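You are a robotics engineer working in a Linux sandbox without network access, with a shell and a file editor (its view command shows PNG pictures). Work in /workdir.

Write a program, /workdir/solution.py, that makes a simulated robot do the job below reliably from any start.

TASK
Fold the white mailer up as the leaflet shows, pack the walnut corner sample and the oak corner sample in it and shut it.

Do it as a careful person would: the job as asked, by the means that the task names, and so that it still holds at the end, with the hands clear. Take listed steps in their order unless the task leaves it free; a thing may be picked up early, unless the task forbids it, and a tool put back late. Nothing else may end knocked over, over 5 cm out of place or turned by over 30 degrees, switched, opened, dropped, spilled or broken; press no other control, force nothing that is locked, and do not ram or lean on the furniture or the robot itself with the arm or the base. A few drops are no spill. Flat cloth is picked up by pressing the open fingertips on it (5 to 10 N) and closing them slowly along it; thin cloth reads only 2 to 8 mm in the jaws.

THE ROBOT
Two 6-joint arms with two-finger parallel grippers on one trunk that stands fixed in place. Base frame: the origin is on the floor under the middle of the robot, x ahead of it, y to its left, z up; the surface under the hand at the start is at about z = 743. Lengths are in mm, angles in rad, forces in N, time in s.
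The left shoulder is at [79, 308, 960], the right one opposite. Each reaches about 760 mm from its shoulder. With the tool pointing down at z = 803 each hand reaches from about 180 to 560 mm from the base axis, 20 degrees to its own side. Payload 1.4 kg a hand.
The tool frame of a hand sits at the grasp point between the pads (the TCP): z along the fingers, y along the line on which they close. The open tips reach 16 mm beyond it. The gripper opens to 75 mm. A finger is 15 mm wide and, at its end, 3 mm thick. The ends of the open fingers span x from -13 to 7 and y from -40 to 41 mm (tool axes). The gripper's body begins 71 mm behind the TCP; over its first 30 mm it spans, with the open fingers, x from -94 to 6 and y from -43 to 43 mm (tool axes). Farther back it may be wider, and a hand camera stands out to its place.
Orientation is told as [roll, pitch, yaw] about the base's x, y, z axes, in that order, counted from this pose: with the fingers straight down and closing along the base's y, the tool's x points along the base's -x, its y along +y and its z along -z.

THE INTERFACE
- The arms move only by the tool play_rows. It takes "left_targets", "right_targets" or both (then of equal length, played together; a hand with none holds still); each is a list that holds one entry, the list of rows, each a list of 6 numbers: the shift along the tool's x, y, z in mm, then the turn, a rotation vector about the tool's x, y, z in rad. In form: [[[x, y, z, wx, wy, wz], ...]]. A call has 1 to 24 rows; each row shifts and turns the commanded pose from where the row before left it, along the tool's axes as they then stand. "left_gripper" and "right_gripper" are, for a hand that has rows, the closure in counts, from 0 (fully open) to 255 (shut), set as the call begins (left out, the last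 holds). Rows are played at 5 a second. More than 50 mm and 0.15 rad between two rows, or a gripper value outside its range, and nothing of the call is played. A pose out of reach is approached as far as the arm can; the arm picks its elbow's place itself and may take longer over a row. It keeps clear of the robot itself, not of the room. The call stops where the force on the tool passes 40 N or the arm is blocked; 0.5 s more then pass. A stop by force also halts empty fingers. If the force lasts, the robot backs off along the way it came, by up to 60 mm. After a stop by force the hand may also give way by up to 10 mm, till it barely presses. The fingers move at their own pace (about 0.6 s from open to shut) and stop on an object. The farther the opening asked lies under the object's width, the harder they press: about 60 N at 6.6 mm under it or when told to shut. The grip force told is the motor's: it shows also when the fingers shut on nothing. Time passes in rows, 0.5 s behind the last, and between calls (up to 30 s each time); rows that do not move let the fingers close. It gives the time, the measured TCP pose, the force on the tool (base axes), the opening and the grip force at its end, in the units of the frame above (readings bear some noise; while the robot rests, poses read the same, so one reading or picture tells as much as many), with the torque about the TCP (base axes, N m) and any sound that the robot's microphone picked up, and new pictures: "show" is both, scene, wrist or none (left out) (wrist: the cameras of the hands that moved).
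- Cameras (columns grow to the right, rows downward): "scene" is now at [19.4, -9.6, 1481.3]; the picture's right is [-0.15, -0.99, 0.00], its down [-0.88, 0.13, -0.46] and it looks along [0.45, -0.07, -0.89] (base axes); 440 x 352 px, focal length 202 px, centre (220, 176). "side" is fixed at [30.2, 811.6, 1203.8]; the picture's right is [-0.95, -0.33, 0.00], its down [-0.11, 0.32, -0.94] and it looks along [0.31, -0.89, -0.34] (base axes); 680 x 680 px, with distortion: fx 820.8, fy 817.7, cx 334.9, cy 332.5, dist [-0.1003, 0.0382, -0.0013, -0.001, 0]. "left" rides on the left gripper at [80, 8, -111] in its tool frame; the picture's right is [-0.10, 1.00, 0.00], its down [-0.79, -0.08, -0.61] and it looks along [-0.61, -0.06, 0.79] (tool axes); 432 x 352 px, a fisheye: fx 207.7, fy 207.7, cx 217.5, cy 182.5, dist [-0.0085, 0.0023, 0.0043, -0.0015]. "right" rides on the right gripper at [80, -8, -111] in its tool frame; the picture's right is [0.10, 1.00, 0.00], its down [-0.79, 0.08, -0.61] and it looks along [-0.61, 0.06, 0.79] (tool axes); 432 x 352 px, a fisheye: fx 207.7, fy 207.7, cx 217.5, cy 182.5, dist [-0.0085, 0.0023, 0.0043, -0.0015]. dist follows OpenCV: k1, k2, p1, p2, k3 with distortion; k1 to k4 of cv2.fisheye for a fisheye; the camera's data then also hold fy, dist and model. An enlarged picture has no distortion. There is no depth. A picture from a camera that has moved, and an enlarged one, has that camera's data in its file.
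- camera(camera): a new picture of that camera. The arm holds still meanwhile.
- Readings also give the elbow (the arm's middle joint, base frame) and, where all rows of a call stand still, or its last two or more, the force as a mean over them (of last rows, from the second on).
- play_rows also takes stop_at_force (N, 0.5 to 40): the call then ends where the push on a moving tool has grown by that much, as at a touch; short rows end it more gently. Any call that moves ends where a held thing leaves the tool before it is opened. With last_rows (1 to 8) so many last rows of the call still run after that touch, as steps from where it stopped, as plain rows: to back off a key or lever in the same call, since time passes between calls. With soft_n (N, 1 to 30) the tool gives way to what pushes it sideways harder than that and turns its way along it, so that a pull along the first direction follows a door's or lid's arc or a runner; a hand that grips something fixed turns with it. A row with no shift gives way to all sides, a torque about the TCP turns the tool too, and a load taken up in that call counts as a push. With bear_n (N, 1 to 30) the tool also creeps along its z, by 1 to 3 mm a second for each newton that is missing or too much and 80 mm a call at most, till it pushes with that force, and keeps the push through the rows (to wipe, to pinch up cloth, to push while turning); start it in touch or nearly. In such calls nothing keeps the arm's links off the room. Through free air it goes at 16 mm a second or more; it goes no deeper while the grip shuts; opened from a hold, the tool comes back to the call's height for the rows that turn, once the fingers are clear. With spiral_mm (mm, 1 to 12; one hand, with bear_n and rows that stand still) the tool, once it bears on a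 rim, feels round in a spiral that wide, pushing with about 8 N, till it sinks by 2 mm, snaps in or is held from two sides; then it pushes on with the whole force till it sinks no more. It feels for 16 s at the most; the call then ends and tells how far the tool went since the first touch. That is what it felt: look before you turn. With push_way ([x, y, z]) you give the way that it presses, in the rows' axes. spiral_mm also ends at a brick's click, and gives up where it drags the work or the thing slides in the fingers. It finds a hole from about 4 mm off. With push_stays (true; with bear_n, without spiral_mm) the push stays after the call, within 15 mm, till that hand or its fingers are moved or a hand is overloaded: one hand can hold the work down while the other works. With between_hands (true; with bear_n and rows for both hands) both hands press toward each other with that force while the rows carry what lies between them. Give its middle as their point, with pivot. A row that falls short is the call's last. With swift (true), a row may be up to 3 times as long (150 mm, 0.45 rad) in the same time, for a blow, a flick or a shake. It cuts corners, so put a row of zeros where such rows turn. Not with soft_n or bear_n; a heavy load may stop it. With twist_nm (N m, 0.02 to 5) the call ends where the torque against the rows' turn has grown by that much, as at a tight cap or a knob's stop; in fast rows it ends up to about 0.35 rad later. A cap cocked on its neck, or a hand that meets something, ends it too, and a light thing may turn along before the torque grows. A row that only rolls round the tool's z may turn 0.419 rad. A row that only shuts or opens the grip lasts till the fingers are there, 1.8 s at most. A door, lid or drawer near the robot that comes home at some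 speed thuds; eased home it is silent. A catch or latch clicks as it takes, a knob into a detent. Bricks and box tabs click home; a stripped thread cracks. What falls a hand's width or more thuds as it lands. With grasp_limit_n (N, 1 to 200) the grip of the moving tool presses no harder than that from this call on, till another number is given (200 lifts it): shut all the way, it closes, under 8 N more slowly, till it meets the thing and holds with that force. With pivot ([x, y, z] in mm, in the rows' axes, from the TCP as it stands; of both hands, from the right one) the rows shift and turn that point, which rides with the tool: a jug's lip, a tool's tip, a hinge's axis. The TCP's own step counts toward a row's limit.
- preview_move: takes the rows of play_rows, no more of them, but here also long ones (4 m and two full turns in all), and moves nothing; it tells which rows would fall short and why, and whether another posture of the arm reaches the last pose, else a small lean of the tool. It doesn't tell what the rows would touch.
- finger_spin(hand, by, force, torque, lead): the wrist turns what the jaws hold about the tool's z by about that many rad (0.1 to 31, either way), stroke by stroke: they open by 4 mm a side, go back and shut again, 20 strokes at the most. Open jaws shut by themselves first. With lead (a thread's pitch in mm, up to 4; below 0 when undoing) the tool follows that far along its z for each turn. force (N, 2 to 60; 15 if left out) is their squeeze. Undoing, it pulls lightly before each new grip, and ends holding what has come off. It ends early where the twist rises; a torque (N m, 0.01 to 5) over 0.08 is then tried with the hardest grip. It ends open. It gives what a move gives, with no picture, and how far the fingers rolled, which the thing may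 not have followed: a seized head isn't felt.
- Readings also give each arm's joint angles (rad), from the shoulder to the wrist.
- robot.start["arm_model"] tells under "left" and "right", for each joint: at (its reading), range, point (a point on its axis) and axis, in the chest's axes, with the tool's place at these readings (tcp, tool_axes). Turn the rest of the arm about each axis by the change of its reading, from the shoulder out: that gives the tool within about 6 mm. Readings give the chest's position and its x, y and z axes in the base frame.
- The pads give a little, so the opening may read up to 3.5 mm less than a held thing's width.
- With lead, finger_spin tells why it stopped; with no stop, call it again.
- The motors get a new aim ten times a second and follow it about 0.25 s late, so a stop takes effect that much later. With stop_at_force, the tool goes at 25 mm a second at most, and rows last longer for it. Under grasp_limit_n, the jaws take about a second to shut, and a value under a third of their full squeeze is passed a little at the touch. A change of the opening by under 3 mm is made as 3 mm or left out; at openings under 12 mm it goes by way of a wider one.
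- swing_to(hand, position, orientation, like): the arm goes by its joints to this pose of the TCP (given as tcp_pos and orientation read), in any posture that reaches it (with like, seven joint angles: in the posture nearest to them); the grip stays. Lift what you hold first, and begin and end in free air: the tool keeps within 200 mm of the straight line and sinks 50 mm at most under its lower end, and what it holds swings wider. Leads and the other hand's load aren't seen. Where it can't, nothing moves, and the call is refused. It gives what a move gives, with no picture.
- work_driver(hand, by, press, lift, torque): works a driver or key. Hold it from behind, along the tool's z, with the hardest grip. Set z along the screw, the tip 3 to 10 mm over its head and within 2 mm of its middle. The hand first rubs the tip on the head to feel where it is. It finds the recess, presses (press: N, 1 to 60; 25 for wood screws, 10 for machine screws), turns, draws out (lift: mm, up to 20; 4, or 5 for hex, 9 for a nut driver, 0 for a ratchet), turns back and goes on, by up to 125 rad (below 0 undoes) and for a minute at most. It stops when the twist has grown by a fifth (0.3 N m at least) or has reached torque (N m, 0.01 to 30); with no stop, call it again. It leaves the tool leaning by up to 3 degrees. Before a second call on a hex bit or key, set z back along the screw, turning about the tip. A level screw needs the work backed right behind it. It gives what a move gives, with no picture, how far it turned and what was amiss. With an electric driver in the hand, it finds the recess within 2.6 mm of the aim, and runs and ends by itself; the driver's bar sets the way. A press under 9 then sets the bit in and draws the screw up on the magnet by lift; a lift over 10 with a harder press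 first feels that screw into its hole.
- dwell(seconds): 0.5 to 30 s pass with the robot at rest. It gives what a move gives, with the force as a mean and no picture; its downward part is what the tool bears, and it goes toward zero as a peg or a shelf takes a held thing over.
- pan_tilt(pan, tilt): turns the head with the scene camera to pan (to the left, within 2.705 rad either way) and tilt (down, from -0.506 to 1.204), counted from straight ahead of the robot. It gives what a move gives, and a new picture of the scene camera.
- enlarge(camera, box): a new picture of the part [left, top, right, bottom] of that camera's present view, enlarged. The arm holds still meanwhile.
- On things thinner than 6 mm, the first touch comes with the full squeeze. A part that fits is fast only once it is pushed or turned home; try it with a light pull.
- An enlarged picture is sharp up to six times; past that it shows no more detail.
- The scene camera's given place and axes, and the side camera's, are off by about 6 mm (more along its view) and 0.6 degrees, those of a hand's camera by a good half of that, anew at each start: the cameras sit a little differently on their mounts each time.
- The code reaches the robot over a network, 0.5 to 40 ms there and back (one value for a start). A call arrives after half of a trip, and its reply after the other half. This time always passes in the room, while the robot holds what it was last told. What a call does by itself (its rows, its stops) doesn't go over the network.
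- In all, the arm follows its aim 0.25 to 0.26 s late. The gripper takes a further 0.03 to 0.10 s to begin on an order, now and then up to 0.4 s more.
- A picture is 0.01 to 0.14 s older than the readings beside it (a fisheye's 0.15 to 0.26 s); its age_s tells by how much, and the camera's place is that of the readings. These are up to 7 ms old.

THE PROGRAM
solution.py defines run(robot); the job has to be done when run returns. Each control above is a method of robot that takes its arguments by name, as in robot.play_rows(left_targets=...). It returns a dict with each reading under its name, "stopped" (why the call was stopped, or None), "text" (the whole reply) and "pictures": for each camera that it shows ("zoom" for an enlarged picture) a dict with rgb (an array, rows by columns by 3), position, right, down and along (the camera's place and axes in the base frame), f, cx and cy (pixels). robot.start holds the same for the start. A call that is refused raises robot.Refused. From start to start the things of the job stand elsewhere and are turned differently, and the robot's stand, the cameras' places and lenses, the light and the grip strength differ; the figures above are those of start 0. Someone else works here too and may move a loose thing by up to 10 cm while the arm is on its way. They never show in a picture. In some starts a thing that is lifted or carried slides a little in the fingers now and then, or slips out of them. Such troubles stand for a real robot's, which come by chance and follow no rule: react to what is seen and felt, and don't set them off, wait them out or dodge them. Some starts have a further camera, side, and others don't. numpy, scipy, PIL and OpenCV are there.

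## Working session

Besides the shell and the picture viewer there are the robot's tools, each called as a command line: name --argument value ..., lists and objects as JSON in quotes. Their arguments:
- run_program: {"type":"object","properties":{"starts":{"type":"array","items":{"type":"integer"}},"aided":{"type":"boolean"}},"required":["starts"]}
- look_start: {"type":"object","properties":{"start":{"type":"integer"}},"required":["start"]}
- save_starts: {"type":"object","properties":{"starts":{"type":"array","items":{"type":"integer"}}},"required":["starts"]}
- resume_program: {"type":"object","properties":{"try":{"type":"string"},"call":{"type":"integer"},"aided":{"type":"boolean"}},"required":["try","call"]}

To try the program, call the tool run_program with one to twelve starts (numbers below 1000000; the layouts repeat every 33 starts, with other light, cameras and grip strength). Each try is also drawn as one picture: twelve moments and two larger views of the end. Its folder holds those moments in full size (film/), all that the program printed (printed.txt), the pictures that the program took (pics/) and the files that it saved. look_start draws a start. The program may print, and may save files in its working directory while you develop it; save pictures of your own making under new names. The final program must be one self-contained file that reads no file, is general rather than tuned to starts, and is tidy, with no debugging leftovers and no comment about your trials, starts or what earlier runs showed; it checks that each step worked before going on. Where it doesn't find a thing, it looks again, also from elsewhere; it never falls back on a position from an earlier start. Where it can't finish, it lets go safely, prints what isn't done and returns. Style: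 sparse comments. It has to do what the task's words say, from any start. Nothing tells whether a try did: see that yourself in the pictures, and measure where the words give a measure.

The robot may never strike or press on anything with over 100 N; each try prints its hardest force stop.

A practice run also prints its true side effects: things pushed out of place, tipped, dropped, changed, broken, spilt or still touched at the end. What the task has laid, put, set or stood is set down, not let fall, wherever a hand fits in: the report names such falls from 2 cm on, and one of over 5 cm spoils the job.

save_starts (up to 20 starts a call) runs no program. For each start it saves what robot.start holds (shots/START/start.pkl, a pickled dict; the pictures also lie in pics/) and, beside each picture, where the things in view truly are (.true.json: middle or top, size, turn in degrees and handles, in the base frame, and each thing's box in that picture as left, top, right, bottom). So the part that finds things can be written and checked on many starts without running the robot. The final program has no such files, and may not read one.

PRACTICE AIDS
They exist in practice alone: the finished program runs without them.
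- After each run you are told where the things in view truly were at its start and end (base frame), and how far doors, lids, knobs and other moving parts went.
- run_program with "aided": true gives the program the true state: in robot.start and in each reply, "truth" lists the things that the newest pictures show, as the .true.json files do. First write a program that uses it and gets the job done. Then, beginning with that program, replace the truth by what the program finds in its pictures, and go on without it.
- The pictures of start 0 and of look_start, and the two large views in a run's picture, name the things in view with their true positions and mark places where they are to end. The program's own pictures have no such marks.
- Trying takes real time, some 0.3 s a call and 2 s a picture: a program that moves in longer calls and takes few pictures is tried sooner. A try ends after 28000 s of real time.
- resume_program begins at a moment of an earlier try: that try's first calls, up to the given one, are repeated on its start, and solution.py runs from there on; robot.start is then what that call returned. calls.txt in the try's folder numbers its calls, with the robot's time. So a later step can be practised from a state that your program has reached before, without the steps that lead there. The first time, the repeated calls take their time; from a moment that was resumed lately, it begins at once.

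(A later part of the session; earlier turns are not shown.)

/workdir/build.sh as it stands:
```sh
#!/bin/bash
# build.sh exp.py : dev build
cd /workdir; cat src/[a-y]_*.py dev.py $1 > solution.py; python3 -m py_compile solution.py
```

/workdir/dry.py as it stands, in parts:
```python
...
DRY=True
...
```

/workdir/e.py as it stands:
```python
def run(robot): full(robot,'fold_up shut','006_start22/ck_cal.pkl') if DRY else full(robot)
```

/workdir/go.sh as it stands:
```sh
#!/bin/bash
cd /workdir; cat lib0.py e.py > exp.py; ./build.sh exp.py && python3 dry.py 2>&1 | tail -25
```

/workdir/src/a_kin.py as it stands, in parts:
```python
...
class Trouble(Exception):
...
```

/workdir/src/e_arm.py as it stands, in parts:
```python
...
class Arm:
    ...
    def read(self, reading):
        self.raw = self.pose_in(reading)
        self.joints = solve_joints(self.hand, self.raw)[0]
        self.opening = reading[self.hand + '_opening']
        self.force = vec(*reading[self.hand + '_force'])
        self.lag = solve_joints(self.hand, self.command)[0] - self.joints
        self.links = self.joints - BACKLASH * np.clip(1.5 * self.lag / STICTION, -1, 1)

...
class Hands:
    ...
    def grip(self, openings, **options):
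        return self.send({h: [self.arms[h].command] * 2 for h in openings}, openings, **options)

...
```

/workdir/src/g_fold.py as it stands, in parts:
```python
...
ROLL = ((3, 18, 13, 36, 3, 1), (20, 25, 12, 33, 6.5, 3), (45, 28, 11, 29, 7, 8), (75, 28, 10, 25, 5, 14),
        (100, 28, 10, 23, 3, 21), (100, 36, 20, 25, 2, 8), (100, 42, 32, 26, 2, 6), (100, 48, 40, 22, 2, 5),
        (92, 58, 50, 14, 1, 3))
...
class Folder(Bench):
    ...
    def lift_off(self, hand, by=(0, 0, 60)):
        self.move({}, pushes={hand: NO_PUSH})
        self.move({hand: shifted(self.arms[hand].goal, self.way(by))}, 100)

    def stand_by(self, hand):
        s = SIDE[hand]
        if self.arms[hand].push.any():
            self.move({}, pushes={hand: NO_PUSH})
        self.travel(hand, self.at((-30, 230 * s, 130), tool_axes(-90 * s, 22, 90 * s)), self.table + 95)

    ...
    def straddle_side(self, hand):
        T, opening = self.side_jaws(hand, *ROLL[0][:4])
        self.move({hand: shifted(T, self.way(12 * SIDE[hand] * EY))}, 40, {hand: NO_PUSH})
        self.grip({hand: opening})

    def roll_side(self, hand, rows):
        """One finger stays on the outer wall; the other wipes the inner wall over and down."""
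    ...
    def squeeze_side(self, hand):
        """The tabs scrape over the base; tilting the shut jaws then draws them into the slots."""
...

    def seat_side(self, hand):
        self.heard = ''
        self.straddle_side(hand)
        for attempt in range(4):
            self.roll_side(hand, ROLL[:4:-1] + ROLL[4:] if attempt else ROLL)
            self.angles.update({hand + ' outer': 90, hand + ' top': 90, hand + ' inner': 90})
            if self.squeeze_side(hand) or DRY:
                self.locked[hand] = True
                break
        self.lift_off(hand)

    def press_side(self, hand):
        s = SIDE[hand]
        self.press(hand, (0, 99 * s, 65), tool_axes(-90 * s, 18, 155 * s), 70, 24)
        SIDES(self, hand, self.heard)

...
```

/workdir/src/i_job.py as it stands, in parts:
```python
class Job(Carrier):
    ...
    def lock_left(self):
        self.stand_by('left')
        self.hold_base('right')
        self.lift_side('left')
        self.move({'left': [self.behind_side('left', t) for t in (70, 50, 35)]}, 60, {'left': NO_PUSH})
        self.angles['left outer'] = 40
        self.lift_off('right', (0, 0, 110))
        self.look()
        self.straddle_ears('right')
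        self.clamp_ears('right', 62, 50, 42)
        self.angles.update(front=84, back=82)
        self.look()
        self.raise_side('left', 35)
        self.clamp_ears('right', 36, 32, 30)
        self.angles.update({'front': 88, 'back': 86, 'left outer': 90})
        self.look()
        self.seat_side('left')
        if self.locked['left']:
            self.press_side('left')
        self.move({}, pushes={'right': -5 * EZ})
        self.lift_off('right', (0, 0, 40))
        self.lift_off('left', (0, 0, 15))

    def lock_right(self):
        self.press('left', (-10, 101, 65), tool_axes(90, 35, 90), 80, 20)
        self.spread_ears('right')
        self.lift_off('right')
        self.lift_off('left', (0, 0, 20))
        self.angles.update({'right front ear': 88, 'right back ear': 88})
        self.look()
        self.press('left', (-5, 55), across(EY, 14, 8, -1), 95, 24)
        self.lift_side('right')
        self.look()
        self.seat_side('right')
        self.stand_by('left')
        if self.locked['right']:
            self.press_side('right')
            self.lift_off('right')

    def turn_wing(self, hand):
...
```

```bash
cd /workdir && python3 - <<'EOF'
p='src/g_fold.py'; s=open(p).read()
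a=s.index('    def seat_side'); b=s.index('    def press_side')
s=s[:a]+'''    def seat_side(self, hand):
        self.heard = ''
        self.angles.update({hand + ' outer': 90, hand + ' top': 90, hand + ' inner': 90})
        for _ in range(4):
            if self.squeeze_side(hand) or DRY:
                self.lift_off(hand)
                return
            self.roll_side(hand, ROLL[:4:-1] + ROLL[4:])
        raise Trouble('the tabs did not click')

'''+s[b:]
s=s.replace("""        self.grip({hand: opening})

    def roll_side(self, hand, rows):""","""        self.grip({hand: opening})

    def roll_side(self, hand, rows=ROLL):""")
open(p,'w').write(s)
p='src/i_job.py'; s=open(p).read()
s=s.replace("""        self.seat_side('left')
        if self.locked['left']:
            self.press_side('left')
""","""        self.straddle_side('left')
        self.roll_side('left')
        self.seat_side('left')
        self.press_side('left')
        self.locked['left'] = True
""")
s=s.replace("""        self.seat_side('right')
        self.stand_by('left')
        if self.locked['right']:
            self.press_side('right')
            self.lift_off('right')
""","""        self.straddle_side('right')
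        self.roll_side('right')
        self.stand_by('left')
        self.seat_side('right')
        self.press_side('right')
        self.locked['right'] = True
        self.lift_off('right')
""")
open(p,'w').write(s)
EOF
./go.sh
```

```text
CMD slab 21 left ['run:2094', 'full:2079', 'fold_up:1874', 'until:1686', 'lock_left:1825', 'roll_side:1296']
CROWDED left 260.58535937113993 ['lock_right', 'press', 'reach']
dry ok
```

run_program --starts '[2,6,7,8]' --aided true

```text
start 2: the program ran to its end; ended at 1104 s after 768 calls; force stops 0; side effects: sample mailer lid is still touched; sample mailer flap is still touched; sample mailer right side is still touched; picture: runs/108_start2/film.png
truly, at the start (base frame, mm): white mailer middle [434.0, -111.0, 746.0], turned -101.0 degrees; walnut corner sample middle [643.0, 77.0, 755.0], turned 129.0 degrees; white mailer inside top [438.0, -112.0, 748.0], turned -101.0 degrees; oak corner sample middle [422.0, -443.0, 755.0], turned -79.0 degrees; white mailer right front ear middle [313.0, -224.0, 746.0], turned to -0.0 degrees (shut 90.0, open 0.0); white mailer right outer wall middle [406.0, -248.0, 746.0], turned to 0.0 degrees (shut 90.0, open 0.0); white mailer right wall top middle [399.0, -282.0, 746.0], turned to -0.0 degrees (shut 90.0, open 0.0); white mailer right inner wall middle [393.0, -316.0, 746.0], turned to -0.0 degrees (shut 90.0, open 0.0); white mailer front wall middle [338.0, -91.0, 746.0], turned to 0.0 degrees (shut 90.0, open 0.0); white mailer right back ear middle [502.0, -262.0, 746.0], turned to 0.0 degrees (shut 90.0, open 0.0); shirt mount middle [490.0, 530.0, 744.0], turned -98.0 degrees; packing work board middle [527.0, -232.0, 740.0], turned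 -101.0 degrees; white mailer back wall middle [530.0, -130.0, 746.0], turned to 0.0 degrees (shut 90.0, open 0.0); white mailer left front ear middle [366.0, 41.0, 746.0], turned to -0.0 degrees (shut 90.0, open 0.0); white mailer right lid wing middle [602.0, -268.0, 746.0], turned to 0.0 degrees (shut 90.0, open 0.0); white mailer left outer wall middle [462.0, 26.0, 746.0], turned to 0.0 degrees (shut 90.0, open 0.0)
truly, at the end (base frame, mm): white mailer middle [257.0, -478.0, 805.0], turned 154.0 degrees; walnut corner sample middle [257.0, -506.0, 814.0], turned 64.0 degrees; white mailer inside top [256.0, -482.0, 807.0], turned 154.0 degrees; oak corner sample middle [216.0, -483.0, 821.0], turned -111.0 degrees; white mailer tuck flap middle [261.0, -530.0, 979.0], turned to 115.9 degrees (shut 90.0, open 0.0); white mailer lid middle [243.0, -549.0, 927.0], turned to 4.3 degrees (shut 90.0, open 0.0); white mailer right lid wing middle [168.0, -487.0, 943.0], turned to 92.8 degrees (shut 90.0, open 0.0); white mailer right wall top middle [170.0, -441.0, 883.0], turned to 92.7 degrees (shut 90.0, open 0.0); white mailer left lid wing middle [345.0, -573.0, 914.0], turned to 74.9 degrees (shut 90.0, open 0.0); white mailer back wall middle [231.0, -542.0, 832.0], turned to 89.9 degrees (shut 90.0, open 0.0); white mailer right back ear middle [150.0, -470.0, 849.0], turned to 89.6 degrees (shut 90.0, open 0.0); white mailer right inner wall middle [170.0, -439.0, 852.0], turned to 86.7 degrees (shut 90.0, open 0.0); white mailer right outer wall middle [164.0, -436.0, 853.0], turned to 89.6 degrees (shut 90.0, open 0.0); white mailer front wall middle [290.0, -422.0, 841.0], turned to 89.5 degrees (shut 90.0, open 0.0); white mailer left wall top middle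 [358.0, -531.0, 852.0], turned to 94.0 degrees (shut 90.0, open 0.0); white mailer right front ear middle [183.0, -404.0, 854.0], turned to 89.6 degrees (shut 90.0, open 0.0)
truly, parts that move: white mailer right front ear turns from 90 (shut) to 0 (open) degrees: -0 at the start, -5.1 to 141.7 on the way, 89.6 at the end; white mailer right outer wall turns from 90 (shut) to 0 (open) degrees: 0 at the start, -0.1 to 90.4 on the way, 89.6 at the end; white mailer right wall top turns from 90 (shut) to 0 (open) degrees: -0 at the start, -0 to 98 on the way, 92.7 at the end; white mailer right inner wall turns from 90 (shut) to 0 (open) degrees: -0 at the start, -0 to 110.4 on the way, 86.7 at the end; white mailer front wall turns from 90 (shut) to 0 (open) degrees: 0 at the start, 0 to 137.3 on the way, 89.5 at the end; white mailer right back ear turns from 90 (shut) to 0 (open) degrees: 0 at the start, -9.7 to 159.3 on the way, 89.6 at the end; white mailer back wall turns from 90 (shut) to 0 (open) degrees: 0 at the start, 0 to 91.2 on the way, 89.9 at the end; white mailer left front ear turns from 90 (shut) to 0 (open) degrees: -0 at the start, -5.1 to 115.9 on the way, 89.6 at the end

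start 6: the program ran to its end; ended at 1123 s after 798 calls; force stops 0; side effects: none; picture: runs/108_start6/film.png
truly, at the start (base frame, mm): white mailer middle [435.0, 68.0, 758.0], turned -78.0 degrees; walnut corner sample middle [651.0, 472.0, 767.0], turned -16.0 degrees; white mailer inside top [439.0, 69.0, 760.0], turned -78.0 degrees; oak corner sample middle [603.0, -327.0, 767.0], turned -133.0 degrees; shirt mount middle [301.0, 739.0, 756.0], turned -78.0 degrees; white mailer left inner wall middle [392.0, 272.0, 758.0], turned to -0.0 degrees (shut 90.0, open 0.0); white mailer left wall top middle [399.0, 239.0, 758.0], turned to -0.0 degrees (shut 90.0, open 0.0); white mailer left front ear middle [313.0, 180.0, 758.0], turned to -0.0 degrees (shut 90.0, open 0.0); white mailer left outer wall middle [406.0, 205.0, 758.0], turned to 0.0 degrees (shut 90.0, open 0.0); white mailer right inner wall middle [478.0, -137.0, 758.0], turned to -0.0 degrees (shut 90.0, open 0.0); white mailer right front ear middle [368.0, -84.0, 758.0], turned to -0.0 degrees (shut 90.0, open 0.0); white mailer right wall top middle [471.0, -103.0, 758.0], turned to -0.0 degrees (shut 90.0, open 0.0); white mailer left back ear middle [502.0, 220.0, 758.0], turned to 0.0 degrees (shut 90.0, open 0.0); white mailer right outer wall middle [464.0, -69.0, 758.0], turned to 0.0 degrees (shut 90.0, open 0.0)
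truly, at the end (base frame, mm): white mailer middle [428.0, 79.0, 758.0], turned -97.0 degrees; walnut corner sample middle [451.0, 59.0, 770.0], turned -9.0 degrees; white mailer inside top [432.0, 79.0, 760.0], turned -97.0 degrees; oak corner sample middle [454.0, 91.0, 770.0], turned 173.0 degrees; shirt mount middle [301.0, 739.0, 756.0], turned -78.0 degrees; white mailer left lid wing middle [446.0, 175.0, 859.0], turned to 88.4 degrees (shut 90.0, open 0.0); white mailer left front ear middle [405.0, 188.0, 789.0], turned to 89.6 degrees (shut 90.0, open 0.0); white mailer left wall top middle [441.0, 184.0, 821.0], turned to 90.5 degrees (shut 90.0, open 0.0); white mailer left outer wall middle [442.0, 187.0, 790.0], turned to 89.6 degrees (shut 90.0, open 0.0); white mailer left inner wall middle [441.0, 180.0, 790.0], turned to 88.9 degrees (shut 90.0, open 0.0); white mailer right lid wing middle [422.0, -18.0, 859.0], turned to 89.6 degrees (shut 90.0, open 0.0); white mailer right wall top middle [415.0, -25.0, 822.0], turned to 80.9 degrees (shut 90.0, open 0.0); white mailer left back ear middle [477.0, 179.0, 788.0], turned to 89.6 degrees (shut 90.0, open 0.0); white mailer tuck flap middle [391.0, 84.0, 908.0], turned to 85.0 degrees (shut 90.0, open 0.0); white mailer right front ear middle [379.0, -21.0, 789.0], turned to 89.6 degrees (shut 90.0, open 0.0); white mailer right outer wall middle [415.0, -28.0, 790.0], turned to 89.6 degrees (shut 90.0, open 0.0)
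truly, parts that move: white mailer left inner wall turns from 90 (shut) to 0 (open) degrees: -0 at the start, -0.2 to 114.2 on the way, 88.9 at the end; white mailer left wall top turns from 90 (shut) to 0 (open) degrees: -0 at the start, -0.6 to 98 on the way, 90.5 at the end; white mailer left front ear turns from 90 (shut) to 0 (open) degrees: -0 at the start, -7.1 to 111.9 on the way, 89.6 at the end; white mailer left outer wall turns from 90 (shut) to 0 (open) degrees: 0 at the start, -0.1 to 90.6 on the way, 89.6 at the end; white mailer right inner wall turns from 90 (shut) to 0 (open) degrees: -0 at the start, -0 to 110.3 on the way, 98.4 at the end; white mailer right front ear turns from 90 (shut) to 0 (open) degrees: -0 at the start, -7.1 to 141.6 on the way, 89.6 at the end; white mailer right wall top turns from 90 (shut) to 0 (open) degrees: -0 at the start, -0.5 to 98.2 on the way, 80.9 at the end; white mailer left back ear turns from 90 (shut) to 0 (open) degrees: 0 at the start, -9.8 to 131.6 on the way, 89.6 at the end

start 7: the program ran to its end; ended at 1108 s after 800 calls; force stops 0; side effects: none; picture: runs/108_start7/film.png
truly, at the start (base frame, mm): white mailer middle [386.0, -154.0, 747.0], turned -78.0 degrees; walnut corner sample middle [641.0, 115.0, 756.0], turned 86.0 degrees; white mailer inside top [390.0, -153.0, 749.0], turned -78.0 degrees; oak corner sample middle [400.0, -482.0, 756.0], turned 31.0 degrees; white mailer right front ear middle [320.0, -306.0, 747.0], turned to -0.0 degrees (shut 90.0, open 0.0); white mailer right inner wall middle [431.0, -358.0, 747.0], turned to -0.0 degrees (shut 90.0, open 0.0); white mailer right wall top middle [424.0, -324.0, 747.0], turned to -0.0 degrees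 (shut 90.0, open 0.0); white mailer right outer wall middle [416.0, -290.0, 747.0], turned to 0.0 degrees (shut 90.0, open 0.0); packing work board middle [462.0, -270.0, 741.0], turned -95.0 degrees; white mailer front wall middle [290.0, -175.0, 747.0], turned to 0.0 degrees (shut 90.0, open 0.0); shirt mount middle [457.0, 517.0, 745.0], turned -98.0 degrees; white mailer right back ear middle [509.0, -264.0, 747.0], turned to 0.0 degrees (shut 90.0, open 0.0); white mailer back wall middle [482.0, -132.0, 747.0], turned to -0.0 degrees (shut 90.0, open 0.0); mailer leaflet middle [605.0, -588.0, 878.0], turned -95.0 degrees; white mailer right lid wing middle [603.0, -229.0, 747.0], turned to 0.0 degrees (shut 90.0, open 0.0); white mailer left front ear middle [262.0, -43.0, 747.0], turned to -0.0 degrees (shut 90.0, open 0.0)
truly, at the end (base frame, mm): white mailer middle [381.0, 12.0, 747.0], turned -89.0 degrees; walnut corner sample middle [391.0, 28.0, 759.0], turned -178.0 degrees; white mailer inside top [385.0, 12.0, 749.0], turned -89.0 degrees; oak corner sample middle [388.0, -8.0, 759.0], turned -1.0 degrees; white mailer left lid wing middle [381.0, 109.0, 839.0], turned to 88.7 degrees (shut 90.0, open 0.0); shirt mount middle [457.0, 517.0, 745.0], turned -98.0 degrees; white mailer left wall top middle [380.0, 117.0, 810.0], turned to 90.5 degrees (shut 90.0, open 0.0); white mailer left front ear middle [343.0, 116.0, 778.0], turned to 89.6 degrees (shut 90.0, open 0.0); white mailer left outer wall middle [380.0, 120.0, 779.0], turned to 89.6 degrees (shut 90.0, open 0.0); white mailer left inner wall middle [380.0, 113.0, 779.0], turned to 88.8 degrees (shut 90.0, open 0.0); white mailer left back ear middle [416.0, 117.0, 777.0], turned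 to 89.6 degrees (shut 90.0, open 0.0); mailer leaflet middle [605.0, -588.0, 878.0], turned -95.0 degrees; white mailer tuck flap middle [331.0, 11.0, 881.0], turned to 83.0 degrees (shut 90.0, open 0.0); packing work board middle [462.0, -270.0, 741.0], turned -95.0 degrees; white mailer lid middle [399.0, 12.0, 855.0], turned to 45.4 degrees (shut 90.0, open 0.0); white mailer front wall middle [315.0, 11.0, 778.0], turned to 89.5 degrees (shut 90.0, open 0.0)
truly, parts that move: white mailer right front ear turns from 90 (shut) to 0 (open) degrees: -0 at the start, -6.9 to 141.8 on the way, 89.6 at the end; white mailer right inner wall turns from 90 (shut) to 0 (open) degrees: -0 at the start, -0 to 110.6 on the way, 87.7 at the end; white mailer right wall top turns from 90 (shut) to 0 (open) degrees: -0 at the start, -0.5 to 98.1 on the way, 91.6 at the end; white mailer right outer wall turns from 90 (shut) to 0 (open) degrees: 0 at the start, -0.1 to 90.5 on the way, 89.6 at the end; white mailer front wall turns from 90 (shut) to 0 (open) degrees: 0 at the start, 0 to 138.2 on the way, 89.5 at the end; white mailer right back ear turns from 90 (shut) to 0 (open) degrees: 0 at the start, -7.7 to 158.8 on the way, 89.6 at the end; white mailer back wall turns from 90 (shut) to 0 (open) degrees: -0 at the start, -0 to 91.2 on the way, 91.2 at the end; white mailer right lid wing turns from 90 (shut) to 0 (open) degrees: 0 at the start, 0 to 172 on the way, 90.3 at the end

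start 8: the program ran to its end; ended at 1073 s after 775 calls; force stops 0; side effects: none; picture: runs/108_start8/film.png
truly, at the start (base frame, mm): white mailer middle [394.0, -156.0, 742.0], turned -101.0 degrees; walnut corner sample middle [677.0, 39.0, 750.0], turned 31.0 degrees; white mailer inside top [397.0, -157.0, 743.0], turned -101.0 degrees; oak corner sample middle [368.0, -464.0, 750.0], turned 120.0 degrees; white mailer right front ear middle [272.0, -269.0, 742.0], turned to -0.0 degrees (shut 90.0, open 0.0); white mailer right outer wall middle [366.0, -293.0, 742.0], turned to 0.0 degrees (shut 90.0, open 0.0); white mailer right wall top middle [360.0, -327.0, 742.0], turned to -0.0 degrees (shut 90.0, open 0.0); white mailer right inner wall middle [353.0, -361.0, 742.0], turned to -0.0 degrees (shut 90.0, open 0.0); white mailer front wall middle [298.0, -137.0, 742.0], turned to 0.0 degrees (shut 90.0, open 0.0); white mailer right back ear middle [462.0, -307.0, 742.0], turned to 0.0 degrees (shut 90.0, open 0.0); shirt mount middle [520.0, 488.0, 739.0], turned -99.0 degrees; packing work board middle [487.0, -276.0, 736.0], turned -101.0 degrees; white mailer back wall middle [490.0, -175.0, 742.0], turned to 0.0 degrees (shut 90.0, open 0.0); white mailer left front ear middle [325.0, -5.0, 742.0], turned to -0.0 degrees (shut 90.0, open 0.0); white mailer right lid wing middle [562.0, -312.0, 742.0], turned to 0.0 degrees (shut 90.0, open 0.0); white mailer left outer wall middle [421.0, -18.0, 742.0], turned to 0.0 degrees (shut 90.0, open 0.0)
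truly, at the end (base frame, mm): white mailer middle [416.0, 4.0, 742.0], turned -88.0 degrees; walnut corner sample middle [418.0, -21.0, 753.0], turned 5.0 degrees; white mailer inside top [420.0, 4.0, 743.0], turned -88.0 degrees; oak corner sample middle [425.0, 22.0, 753.0], turned -177.0 degrees; white mailer left wall top middle [412.0, 109.0, 805.0], turned to 88.9 degrees (shut 90.0, open 0.0); shirt mount middle [520.0, 488.0, 739.0], turned -99.0 degrees; white mailer left front ear middle [375.0, 108.0, 773.0], turned to 89.6 degrees (shut 90.0, open 0.0); mailer leaflet middle [593.0, -608.0, 873.0], turned -101.0 degrees; white mailer left outer wall middle [412.0, 113.0, 774.0], turned to 89.6 degrees (shut 90.0, open 0.0); white mailer left inner wall middle [413.0, 105.0, 774.0], turned to 90.5 degrees (shut 90.0, open 0.0); white mailer left lid wing middle [412.0, 101.0, 779.0], turned to 89.1 degrees (shut 90.0, open 0.0); white mailer left back ear middle [448.0, 110.0, 772.0], turned to 89.6 degrees (shut 90.0, open 0.0); packing work board middle [487.0, -276.0, 736.0], turned -101.0 degrees
truly, parts that move: white mailer right front ear turns from 90 (shut) to 0 (open) degrees: -0 at the start, -5.3 to 141.7 on the way, 89.6 at the end; white mailer right outer wall turns from 90 (shut) to 0 (open) degrees: 0 at the start, -0.1 to 90.4 on the way, 89.6 at the end; white mailer right wall top turns from 90 (shut) to 0 (open) degrees: -0 at the start, -0 to 98.1 on the way, 92.6 at the end; white mailer right inner wall turns from 90 (shut) to 0 (open) degrees: -0 at the start, -0 to 110.6 on the way, 86.8 at the end; white mailer front wall turns from 90 (shut) to 0 (open) degrees: 0 at the start, 0 to 137.4 on the way, 89.2 at the end; white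 mailer right back ear turns from 90 (shut) to 0 (open) degrees: 0 at the start, -10.9 to 156.8 on the way, 89.6 at the end; white mailer back wall turns from 90 (shut) to 0 (open) degrees: 0 at the start, 0 to 91.2 on the way, 91.2 at the end; white mailer left front ear turns from 90 (shut) to 0 (open) degrees: -0 at the start, -5.3 to 117.7 on the way, 89.6 at the end
```

```bash
cd /workdir && cat sum.sh dl.py; ./sum.sh 108
```

```text
#!/bin/bash
# sum.sh RUN : compact logs
cd /workdir; for D in runs/$1_*; do echo "== $D"; grep -vE "${X:-sample \[|\] cal |RELAXED}" $D/log.txt | sed -E 's/ +/ /g; s/\[ /[/g' | cut -c1-${W:-170} | tail -${N:-25}; done
# dl.py RUN FROM [TO] : log with only the angles that changed
import sys,re,glob
for d in sorted(glob.glob(f'/workdir/runs/{sys.argv[1]}*')):
    print('==',d[14:]); on=False; last={}; pose=None
    for l in open(d+'/log.txt'):
        l=re.sub(r' +',' ',l.rstrip()).replace('[ ','[').replace(' ]',']')
        if re.search(sys.argv[2],l): on=True
        elif on and len(sys.argv)>3 and sys.argv[3] and re.search(sys.argv[3],l): break
        if re.search(r'sample \[|\] cal |RELAXED',l) or (len(sys.argv)>4 and re.search(sys.argv[4],l)): continue
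        def f(m):
            k,v=m.group(1),int(m.group(2)); same=k in last and abs(last[k]-v)<2
            if not same: last[k]=v
            return '' if same else m.group(0)
        l=re.sub(r' ?(\w+)=(-?\d+)',f,l)
        m=re.search(r' \((\d+),(-?\d+),(-?\d+)\) t(\d+)',l)
        if m:
            p=list(map(int,m.groups()))
            if pose and max(abs(a-b) for a,b in zip(p,pose))<2: l=l.replace(m.group(0),'')
            else: pose=p
        l=re.sub(r'(-?\d+\.\d*)',lambda m:str(round(float(m.group(1)))),l).replace('-0,','0,').replace('-0)','0)').replace(' moved(0,0,0) t0','')
        if on: print(l[:200])
== runs/108_start2
[660] pack 0 0 right 25
[668] picked 27.3 [7.8 -28.7 1.6] 2.61
[684] look moved(0,0,-0) t0
[687] STAGE pack the samples
[687] pack 0 180 right 25
[695] picked 27.0 [13.9 -26.5 1.6] 2.83
[715] look moved(6,2,3) t0
[718] STAGE shut the lid
[725] twist [82.4 60.8 191.2] to [89.8 64. 191.6] op 2.1 (478,17,-6) t11 back=89 front=90 Lbe=90 Lfe=90 Linner=96 Lwing=93 Louter=90 Ltop=83 lid=1 Rwing=93 Rtop=93 tuck=8
[734] on [101.6 -22.7 186. ] to [98.3 -20. 184.7] op 55.4 (478,17,-6) t11 back=89 Lbe=90 Lfe=90 Linner=96 Lwing=93 Louter=90 Ltop=83 lid=1 Rbe=90 Rwing=93 Rtop=93 tuck=88
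[737] taken [89.4 -23. 158.8] to [98.3 -20. 184.7] op 55.4 (479,19,-6) t15 back=89 Linner=96 Lwing=73 Louter=90 Ltop=83 lid=15 Rbe=90 Rinner=87 Rwing=93 Router=90 Rtop=93
[740] -11.84 [81.5 -25.5 150.3] to [92.4 -20. 170.8] op 33.5 (482,20,-8) t11 back=89 Lfe=90 Lwing=73 Louter=90 Ltop=83 lid=11 Rbe=90 Rinner=87 Rwing=93 Router=90 Rtop=93 
[742] 6.12 [42.5 -26.5 146.2] to [58.2 -20. 170.7] op 33.5 (480,21,-8) t0 back=90 front=90 Lwing=73 Ltop=83 lid=11 Rbe=90 Rfe=90 Rinner=87 Rwing=93 Router=90 Rtop=93 tuck
[744] 24.08 [24.9 -28.4 141.5] to [26.2 -20. 158.8] op 33.8 (478,19,-9) t0 back=91 front=90 Lwing=73 Ltop=83 lid=18 Rbe=90 Rfe=90 Rinner=87 Rwing=93 Router=90 Rtop=93 tuc
[746] 42.04 [13.5 -27.7 143.9] to [0.1 -20. 137.9] op 33.8 (478,19,-9) t4 back=91 front=90 Lwing=74 Ltop=83 lid=19 Rbe=90 Rfe=90 Rinner=87 Rwing=93 Router=90 Rtop=93 tuck
[748] 60.0 [3.4 -24.2 136.5] to [-17.9 -20. 110.5] op 37.7 (478,19,-9) t7 back=91 front=90 Lwing=76 Ltop=95 lid=24 Rbe=90 Rfe=90 Rinner=87 Rwing=93 Router=90 Rtop=93 tuck
[750] 69.0 [12.7 -22.1 138.1] to [-24.2 -20. 95.6] op 38.2 (477,19,-9) t8 back=91 front=90 Lwing=76 Ltop=95 lid=25 Rbe=90 Rfe=90 Rinner=87 Rwing=93 Router=90 Rtop=93 tuck
[752] 74 [15. -21.9 133.5] to [-29.6 -20. 90.3] op 38.2 (478,20,-9) t6 back=91 front=90 Lwing=76 Ltop=95 lid=25 Rbe=90 Rfe=90 Rinner=87 Rwing=93 Router=90 Rtop=93 tuck=15
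[754] 77 [8.2 -18.3 122.5] to [-34.6 -20. 88.1] op 42.6 (475,22,-8) t5 back=91 front=90 Lwing=75 Ltop=95 lid=25 Rbe=90 Rfe=90 Rinner=87 Rwing=93 Router=90 Rtop=93 tuck=13
[756] 80 [4.5 -15.8 116.5] to [-39.5 -20. 86.1] op 48.9 (464,26,-7) t0 back=91 front=90 Lwing=75 Ltop=95 lid=23 Rbe=90 Rfe=90 Rinner=87 Rwing=93 Router=90 Rtop=93 tuck=12
[758] 84 [7.1 -15. 120.4] to [-44. -20. 83.2] op 53.0 (464,26,-7) t0 back=91 front=90 Lwing=75 Ltop=95 lid=18 Rbe=90 Rfe=90 Rinner=87 Rwing=93 Router=90 Rtop=93 tuck=122
[760] 90 [10.8 -15. 122.5] to [-45.6 -20. 75.4] op 53.0 (464,26,-7) t0 back=91 front=90 Lwing=75 Ltop=95 lid=15 Rbe=90 Rfe=90 Rinner=87 Rwing=93 Router=90 Rtop=93 tuck=12
[762] home [10.5 -16. 121.2] to [-45.6 -20. 75.4] op 53.0 (464,26,-7) t0 back=91 front=90 Lwing=75 Ltop=95 lid=15 Rbe=90 Rfe=90 Rinner=87 Rwing=93 Router=90 Rtop=93 tuck=
[768] look moved(-139,-527,-107) t9 back=90 Ltop=94 Lwing=75 lid=4 tuck=116
[768] GAVE UP could not shut the lid
== runs/108_start6
[693] shift left [640.6 470.1] [630. 430.] 41.97
[701] picked 27.2 [10.6 -27.8 4.1] 4.21
[716] look moved(0,0,0) t0
[719] STAGE pack the samples
[719] pack 0 0 left 25
[728] picked 27.2 [7.6 -25.6 2.3] 1.97
[744] look moved(-0,-0,-0) t0
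[747] STAGE shut the lid
[755] twist [86.1 61.6 191.4] to [87.5 64. 191.9] op 2.2 (432,76,-5) t15 back=89 front=90 Lbe=90 Lfe=90 Linner=89 Lwing=90 Louter=90 Ltop=90 lid=2 Rwing=90 Rtop=81 tuck=9
[764] on [95.5 -18.1 182.6] to [96. -20. 185.] op 55.4 (432,76,-5) t15 back=89 Lbe=90 Lfe=90 Linner=89 Lwing=90 Louter=90 Ltop=90 lid=1 Rbe=90 Rwing=90 Rtop=81 tuck=92
[767] taken [93.2 -20.4 163.4] to [96. -20. 185.] op 55.3 (434,77,-5) t19 back=89 Linner=89 Lwing=81 Louter=90 Ltop=90 lid=10 Rbe=90 Rinner=98 Rwing=90 Router=90 Rtop=81 
[770] -11.84 [77.9 -29.6 147.7] to [90.3 -20. 171.1] op 33.7 (433,78,-6) t15 back=89 Lfe=90 Lwing=81 Louter=90 Ltop=90 lid=6 Rbe=90 Rinner=98 Rwing=90 Router=90 Rtop=81 t
[772] 6.12 [40.2 -30.8 145.1] to [56.1 -20. 170.6] op 33.7 (430,78,-6) t0 back=89 Lwing=81 Louter=90 Ltop=90 lid=5 Rbe=90 Rfe=90 Rinner=98 Rwing=90 Router=90 Rtop=81 tuck
[774] 24.08 [19.1 -30.3 140.1] to [24.3 -20. 158.3] op 33.8 (430,77,-6) t0 back=91 front=90 Lwing=81 Ltop=90 lid=15 Rbe=90 Rfe=90 Rinner=98 Rwing=90 Router=90 Rtop=81 tuc
[776] 42.04 [2.5 -29.2 131.7] to [-1.6 -20. 137.1] op 33.8 (430,77,-6) t1 back=91 front=90 Lwing=81 Ltop=90 lid=26 Rbe=90 Rfe=90 Rinner=98 Rwing=90 Router=90 Rtop=81 tuck
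[778] 60.0 [-5.5 -28.5 120.6] to [-19.2 -20. 109.4] op 37.6 (429,77,-6) t0 back=91 front=90 Lwing=85 Ltop=91 lid=32 Rbe=90 Rfe=90 Rinner=98 Rwing=90 Router=90 Rtop=81 tuc
[780] 69.0 [-16.5 -27.1 98.2] to [-25.4 -20. 94.5] op 37.4 (429,77,-6) t0 back=91 front=90 Lwing=88 Ltop=90 lid=48 Rbe=90 Rfe=90 Rinner=98 Rwing=90 Router=90 Rtop=81 tuck
[782] 74 [-19.7 -25.3 95.4] to [-30.7 -20. 89.1] op 37.6 (428,77,-6) t0 back=91 front=90 Lwing=88 Ltop=90 lid=52 Rbe=90 Rfe=90 Rinner=98 Rwing=90 Router=90 Rtop=81 tuck=1
[784] 77 [-26.7 -26.8 89.2] to [-35.6 -20. 86.9] op 42.1 (428,77,-6) t0 back=91 front=90 Lwing=88 Ltop=90 lid=59 Rbe=90 Rfe=90 Rinner=98 Rwing=90 Router=90 Rtop=81 tuck=1
[786] 80 [-33. -25.8 86.6] to [-40.6 -20. 84.8] op 47.9 (428,78,-6) t0 back=91 front=90 Lwing=88 Ltop=90 lid=63 Rbe=90 Rfe=90 Rinner=98 Rwing=90 Router=90 Rtop=81 tuck=12
[788] 84 [-34.8 -25.3 86.8] to [-45. -20. 81.8] op 52.9 (428,78,-6) t0 back=91 front=90 Lwing=88 Ltop=90 lid=64 Rbe=90 Rfe=90 Rinner=98 Rwing=90 Router=90 Rtop=81 tuck=12
[790] 90 [-34.5 -24.7 89.5] to [-46.5 -20. 74.1] op 53.5 (428,78,-6) t0 back=91 front=90 Lwing=88 Ltop=90 lid=63 Rbe=90 Rfe=90 Rinner=98 Rwing=90 Router=90 Rtop=81 tuck=1
[792] home [-35.2 -25. 88.3] to [-46.5 -20. 74.1] op 53.8 (428,78,-6) t0 back=91 front=90 Lwing=88 Ltop=90 lid=64 Rbe=90 Rfe=90 Rinner=98 Rwing=90 Router=90 Rtop=81 tuck=
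[798] look moved(-8,3,-3) t0 tuck=85
[798] DONE
== runs/108_start7
[695] pack 0 180 right 25
[703] picked 27.2 [8.1 -27.7 3.9] 2.62
[721] look moved(-0,0,-0) t0
[724] STAGE pack the samples
[724] pack 0 0 right 25
[732] picked 27.2 [10. -25.6 3.4] 4.08
[747] look moved(0,0,-0) t0
[750] STAGE shut the lid
[757] twist [84.3 63.1 190.3] to [88.2 64. 191.8] op 2.2 (384,15,2) t12 back=89 front=89 Lbe=90 Lfe=90 Linner=96 Lwing=89 Louter=90 Ltop=84 lid=1 Rwing=90 Rtop=92 tuck=89
[766] on [97.3 -18.9 184.8] to [96.8 -20. 184.9] op 55.4 (384,15,2) t13 back=89 Lbe=90 Lfe=90 Linner=96 Lwing=89 Louter=90 Ltop=84 lid=1 Rbe=90 Rwing=90 Rtop=92 tuck=91
[769] taken [95.4 -20.3 179.8] to [96.8 -20. 184.9] op 55.4 (384,15,2) t11 back=89 Lbe=90 Lfe=90 Linner=96 Lwing=77 Louter=90 Ltop=84 lid=2 Rbe=90 Rwing=90 Rtop=92 tuck=9
[772] -11.74 [85.4 -20.8 162.5] to [91. -20. 171.] op 33.6 (384,14,2) t12 back=89 Lfe=90 Lwing=77 Louter=90 Ltop=84 lid=1 Rbe=90 Rinner=88 Rwing=90 Router=90 Rtop=92 tuck
[774] 6.19 [43.3 -21.6 153.3] to [56.8 -20. 170.6] op 33.6 (382,14,2) t0 back=89 Lfe=90 Lwing=77 Louter=90 Ltop=84 lid=3 Rbe=90 Rinner=88 Rwing=90 Router=90 Rtop=92 tuck=
[776] 24.13 [23.2 -24.5 148.7] to [25. -20. 158.5] op 33.6 (382,11,1) t0 back=91 front=89 Lwing=77 Ltop=84 lid=12 Rbe=90 Rfe=90 Rinner=88 Rwing=90 Router=90 Rtop=92 tuck=
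[778] 42.06 [8.3 -23.1 143.2] to [-0.9 -20. 137.4] op 33.9 (382,11,1) t1 back=91 front=89 Lwing=77 Ltop=84 lid=20 Rbe=90 Rfe=90 Rinner=88 Rwing=90 Router=90 Rtop=92 tuck=
[780] 60.0 [0.2 -22.5 132.9] to [-18.7 -20. 109.9] op 37.4 (382,11,1) t0 back=91 front=89 Lwing=82 Ltop=92 lid=28 Rbe=90 Rfe=90 Rinner=88 Rwing=90 Router=90 Rtop=92 tuck=
[782] 69.0 [-19.7 -20.4 100.8] to [-24.9 -20. 95. ] op 37.1 (382,11,1) t0 back=91 front=89 Lwing=88 Ltop=90 lid=52 Rbe=90 Rfe=90 Rinner=88 Rwing=90 Router=90 Rtop=92 tuck
[784] 74 [-23.5 -20.2 98.7] to [-30.2 -20. 89.6] op 37.4 (382,11,1) t0 back=91 front=89 Lwing=88 Ltop=90 lid=55 Rbe=90 Rfe=90 Rinner=88 Rwing=90 Router=90 Rtop=92 tuck=13
[786] 77 [-31.3 -19.9 90. ] to [-35.2 -20. 87.4] op 41.9 (382,11,1) t0 back=91 front=89 Lwing=88 Ltop=90 lid=63 Rbe=90 Rfe=90 Rinner=88 Rwing=90 Router=90 Rtop=92 tuck=13
[788] 80 [-35.9 -19.5 86.7] to [-40.1 -20. 85.4] op 47.4 (382,11,1) t0 back=91 front=89 Lwing=88 Ltop=90 lid=68 Rbe=90 Rfe=90 Rinner=88 Rwing=90 Router=90 Rtop=92 tuck=12
[790] 84 [-39.6 -19.3 83.6] to [-44.6 -20. 82.4] op 52.8 (382,11,1) t0 back=91 front=89 Lwing=89 Ltop=90 lid=72 Rbe=90 Rfe=90 Rinner=88 Rwing=90 Router=90 Rtop=92 tuck=10
[792] 90 [-41.4 -18.8 81.7] to [-46.2 -20. 74.7] op 53.8 (382,11,1) t0 back=91 front=89 Lwing=89 Ltop=90 lid=75 Rbe=90 Rfe=90 Rinner=88 Rwing=90 Router=90 Rtop=92 tuck=10
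[794] home [-42.7 -19.1 78.3] to [-46.2 -20. 74.6] op 54.1 (382,11,1) t0 back=91 front=90 Lwing=89 Ltop=90 lid=78 Rbe=90 Rfe=90 Rinner=88 Rwing=90 Router=90 Rtop=92 tuck=
[800] look moved(-7,1,-4) t0 Linner=89 Ltop=90 lid=45 tuck=83
[800] GAVE UP could not shut the lid
== runs/108_start8
[668] pack 0 0 right 25
[676] picked 27.0 [5.5 -25.5 0.8] 1.21
[697] look moved(0,0,0) t0
[700] STAGE pack the samples
[700] pack 1 180 right 25
[708] picked 27.0 [12.1 -25.6 0.6] 6.56
[724] look moved(1,-0,0) t0
[727] STAGE shut the lid
[736] twist [68.7 64.2 191.4] to [72.6 64. 192.9] op 2.0 (416,5,2) t9 back=89 front=89 Lbe=90 Lfe=90 Linner=90 Lwing=91 Louter=90 Ltop=89 lid=2 Rwing=91 Rtop=93 tuck=90
[741] on [77.8 -20.1 186.6] to [81.6 -20. 186.8] op 55.2 (416,4,2) t9 back=89 Lbe=90 Lfe=90 Linner=90 Lwing=91 Louter=90 Ltop=89 lid=2 Rbe=90 Rwing=91 Rtop=93 tuck=92
[744] taken [75.6 -22.4 182.4] to [81.6 -20. 186.8] op 55.2 (416,4,2) t6 back=89 Lbe=90 Lfe=90 Linner=90 Lwing=79 Louter=90 Ltop=89 lid=1 Rbe=90 Rwing=91 Rtop=93 tuck=97
[747] -11.94 [65.7 -22.9 168.3] to [77. -20. 172.4] op 33.5 (415,4,2) t2 back=89 Lfe=90 Linner=90 Lwing=79 Louter=90 Ltop=89 lid=1 Rbe=90 Rinner=87 Rwing=91 Rtop=93 tuck=
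[749] 6.04 [31.4 -24.2 158.5] to [42.9 -20. 169.3] op 33.5 (415,4,2) t0 back=91 Lwing=79 Louter=90 Ltop=89 lid=10 Rbe=90 Rfe=90 Rinner=87 Rwing=91 Router=90 Rtop=93 tuck=
[751] 24.03 [10.9 -23.2 150.2] to [12.1 -20. 154.6] op 33.8 (415,4,2) t0 back=91 front=89 Lwing=79 Ltop=89 lid=21 Rbe=90 Rfe=90 Rinner=87 Rwing=91 Router=90 Rtop=93 tuck=
[753] 42.01 [-1.3 -22.7 143.1] to [-12.1 -20. 131.4] op 33.8 (415,4,2) t1 back=91 front=89 Lwing=82 Ltop=89 lid=27 Rbe=90 Rfe=90 Rinner=87 Rwing=91 Router=90 Rtop=93 tuck
[755] 60.0 [-33.9 -21.7 96.1] to [-27.5 -20. 102.4] op 37.2 (415,4,2) t0 back=91 front=89 Lwing=88 Ltop=89 lid=61 Rbe=90 Rfe=90 Rinner=87 Rwing=91 Router=90 Rtop=93 tuck=
[757] 69.0 [-40.2 -22. 75.5] to [-32.5 -20. 87. ] op 37.2 (415,4,2) t0 back=91 front=89 Lwing=89 Ltop=89 lid=73 Rbe=90 Rfe=90 Rinner=87 Rwing=91 Router=90 Rtop=93 tuck=11
[759] 74 [-41.6 -22.1 78.3] to [-37.3 -20. 81.2] op 37.2 (415,4,2) t0 back=91 front=89 Lwing=89 Ltop=89 lid=72 Rbe=90 Rfe=90 Rinner=87 Rwing=91 Router=90 Rtop=93 tuck=116
[761] 77 [-46. -21.9 73.1] to [-42.1 -20. 78.6] op 41.5 (416,4,2) t0 back=91 front=89 Lwing=89 Ltop=89 lid=77 Rbe=90 Rfe=90 Rinner=87 Rwing=91 Router=90 Rtop=93 tuck=100
[763] 80 [-43.3 -23. 72.8] to [-46.9 -20. 76.1] op 47.5 (416,4,2) t0 back=91 front=90 Lwing=89 Ltop=89 lid=77 Rbe=90 Rfe=90 Rinner=87 Rwing=91 Router=90 Rtop=93 tuck=100
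[765] 84 [-42.5 -20.6 73.5] to [-51.1 -20. 72.8] op 52.5 (416,4,2) t0 back=91 front=90 Lwing=89 Ltop=89 lid=78 Rbe=90 Rfe=90 Rinner=87 Rwing=91 Router=90 Rtop=93 tuck=99
[767] 90 [-44.4 -20.7 64.8] to [-52. -20. 65.] op 52.5 (416,4,2) t0 back=91 front=89 Lwing=89 Ltop=89 lid=85 Rbe=90 Rfe=90 Rinner=87 Rwing=91 Router=90 Rtop=93 tuck=94
[769] home [-47.5 -22.5 57.9] to [-52. -20. 65.] op 52.5 (416,4,2) t0 back=91 front=89 Lfe=90 Lwing=89 lid=91 Rbe=90 Rfe=90 Rinner=87 Rwing=91 Router=90 Rtop=93 tuck=89
[775] look moved(-1,0,-0) t0
[775] DONE
```

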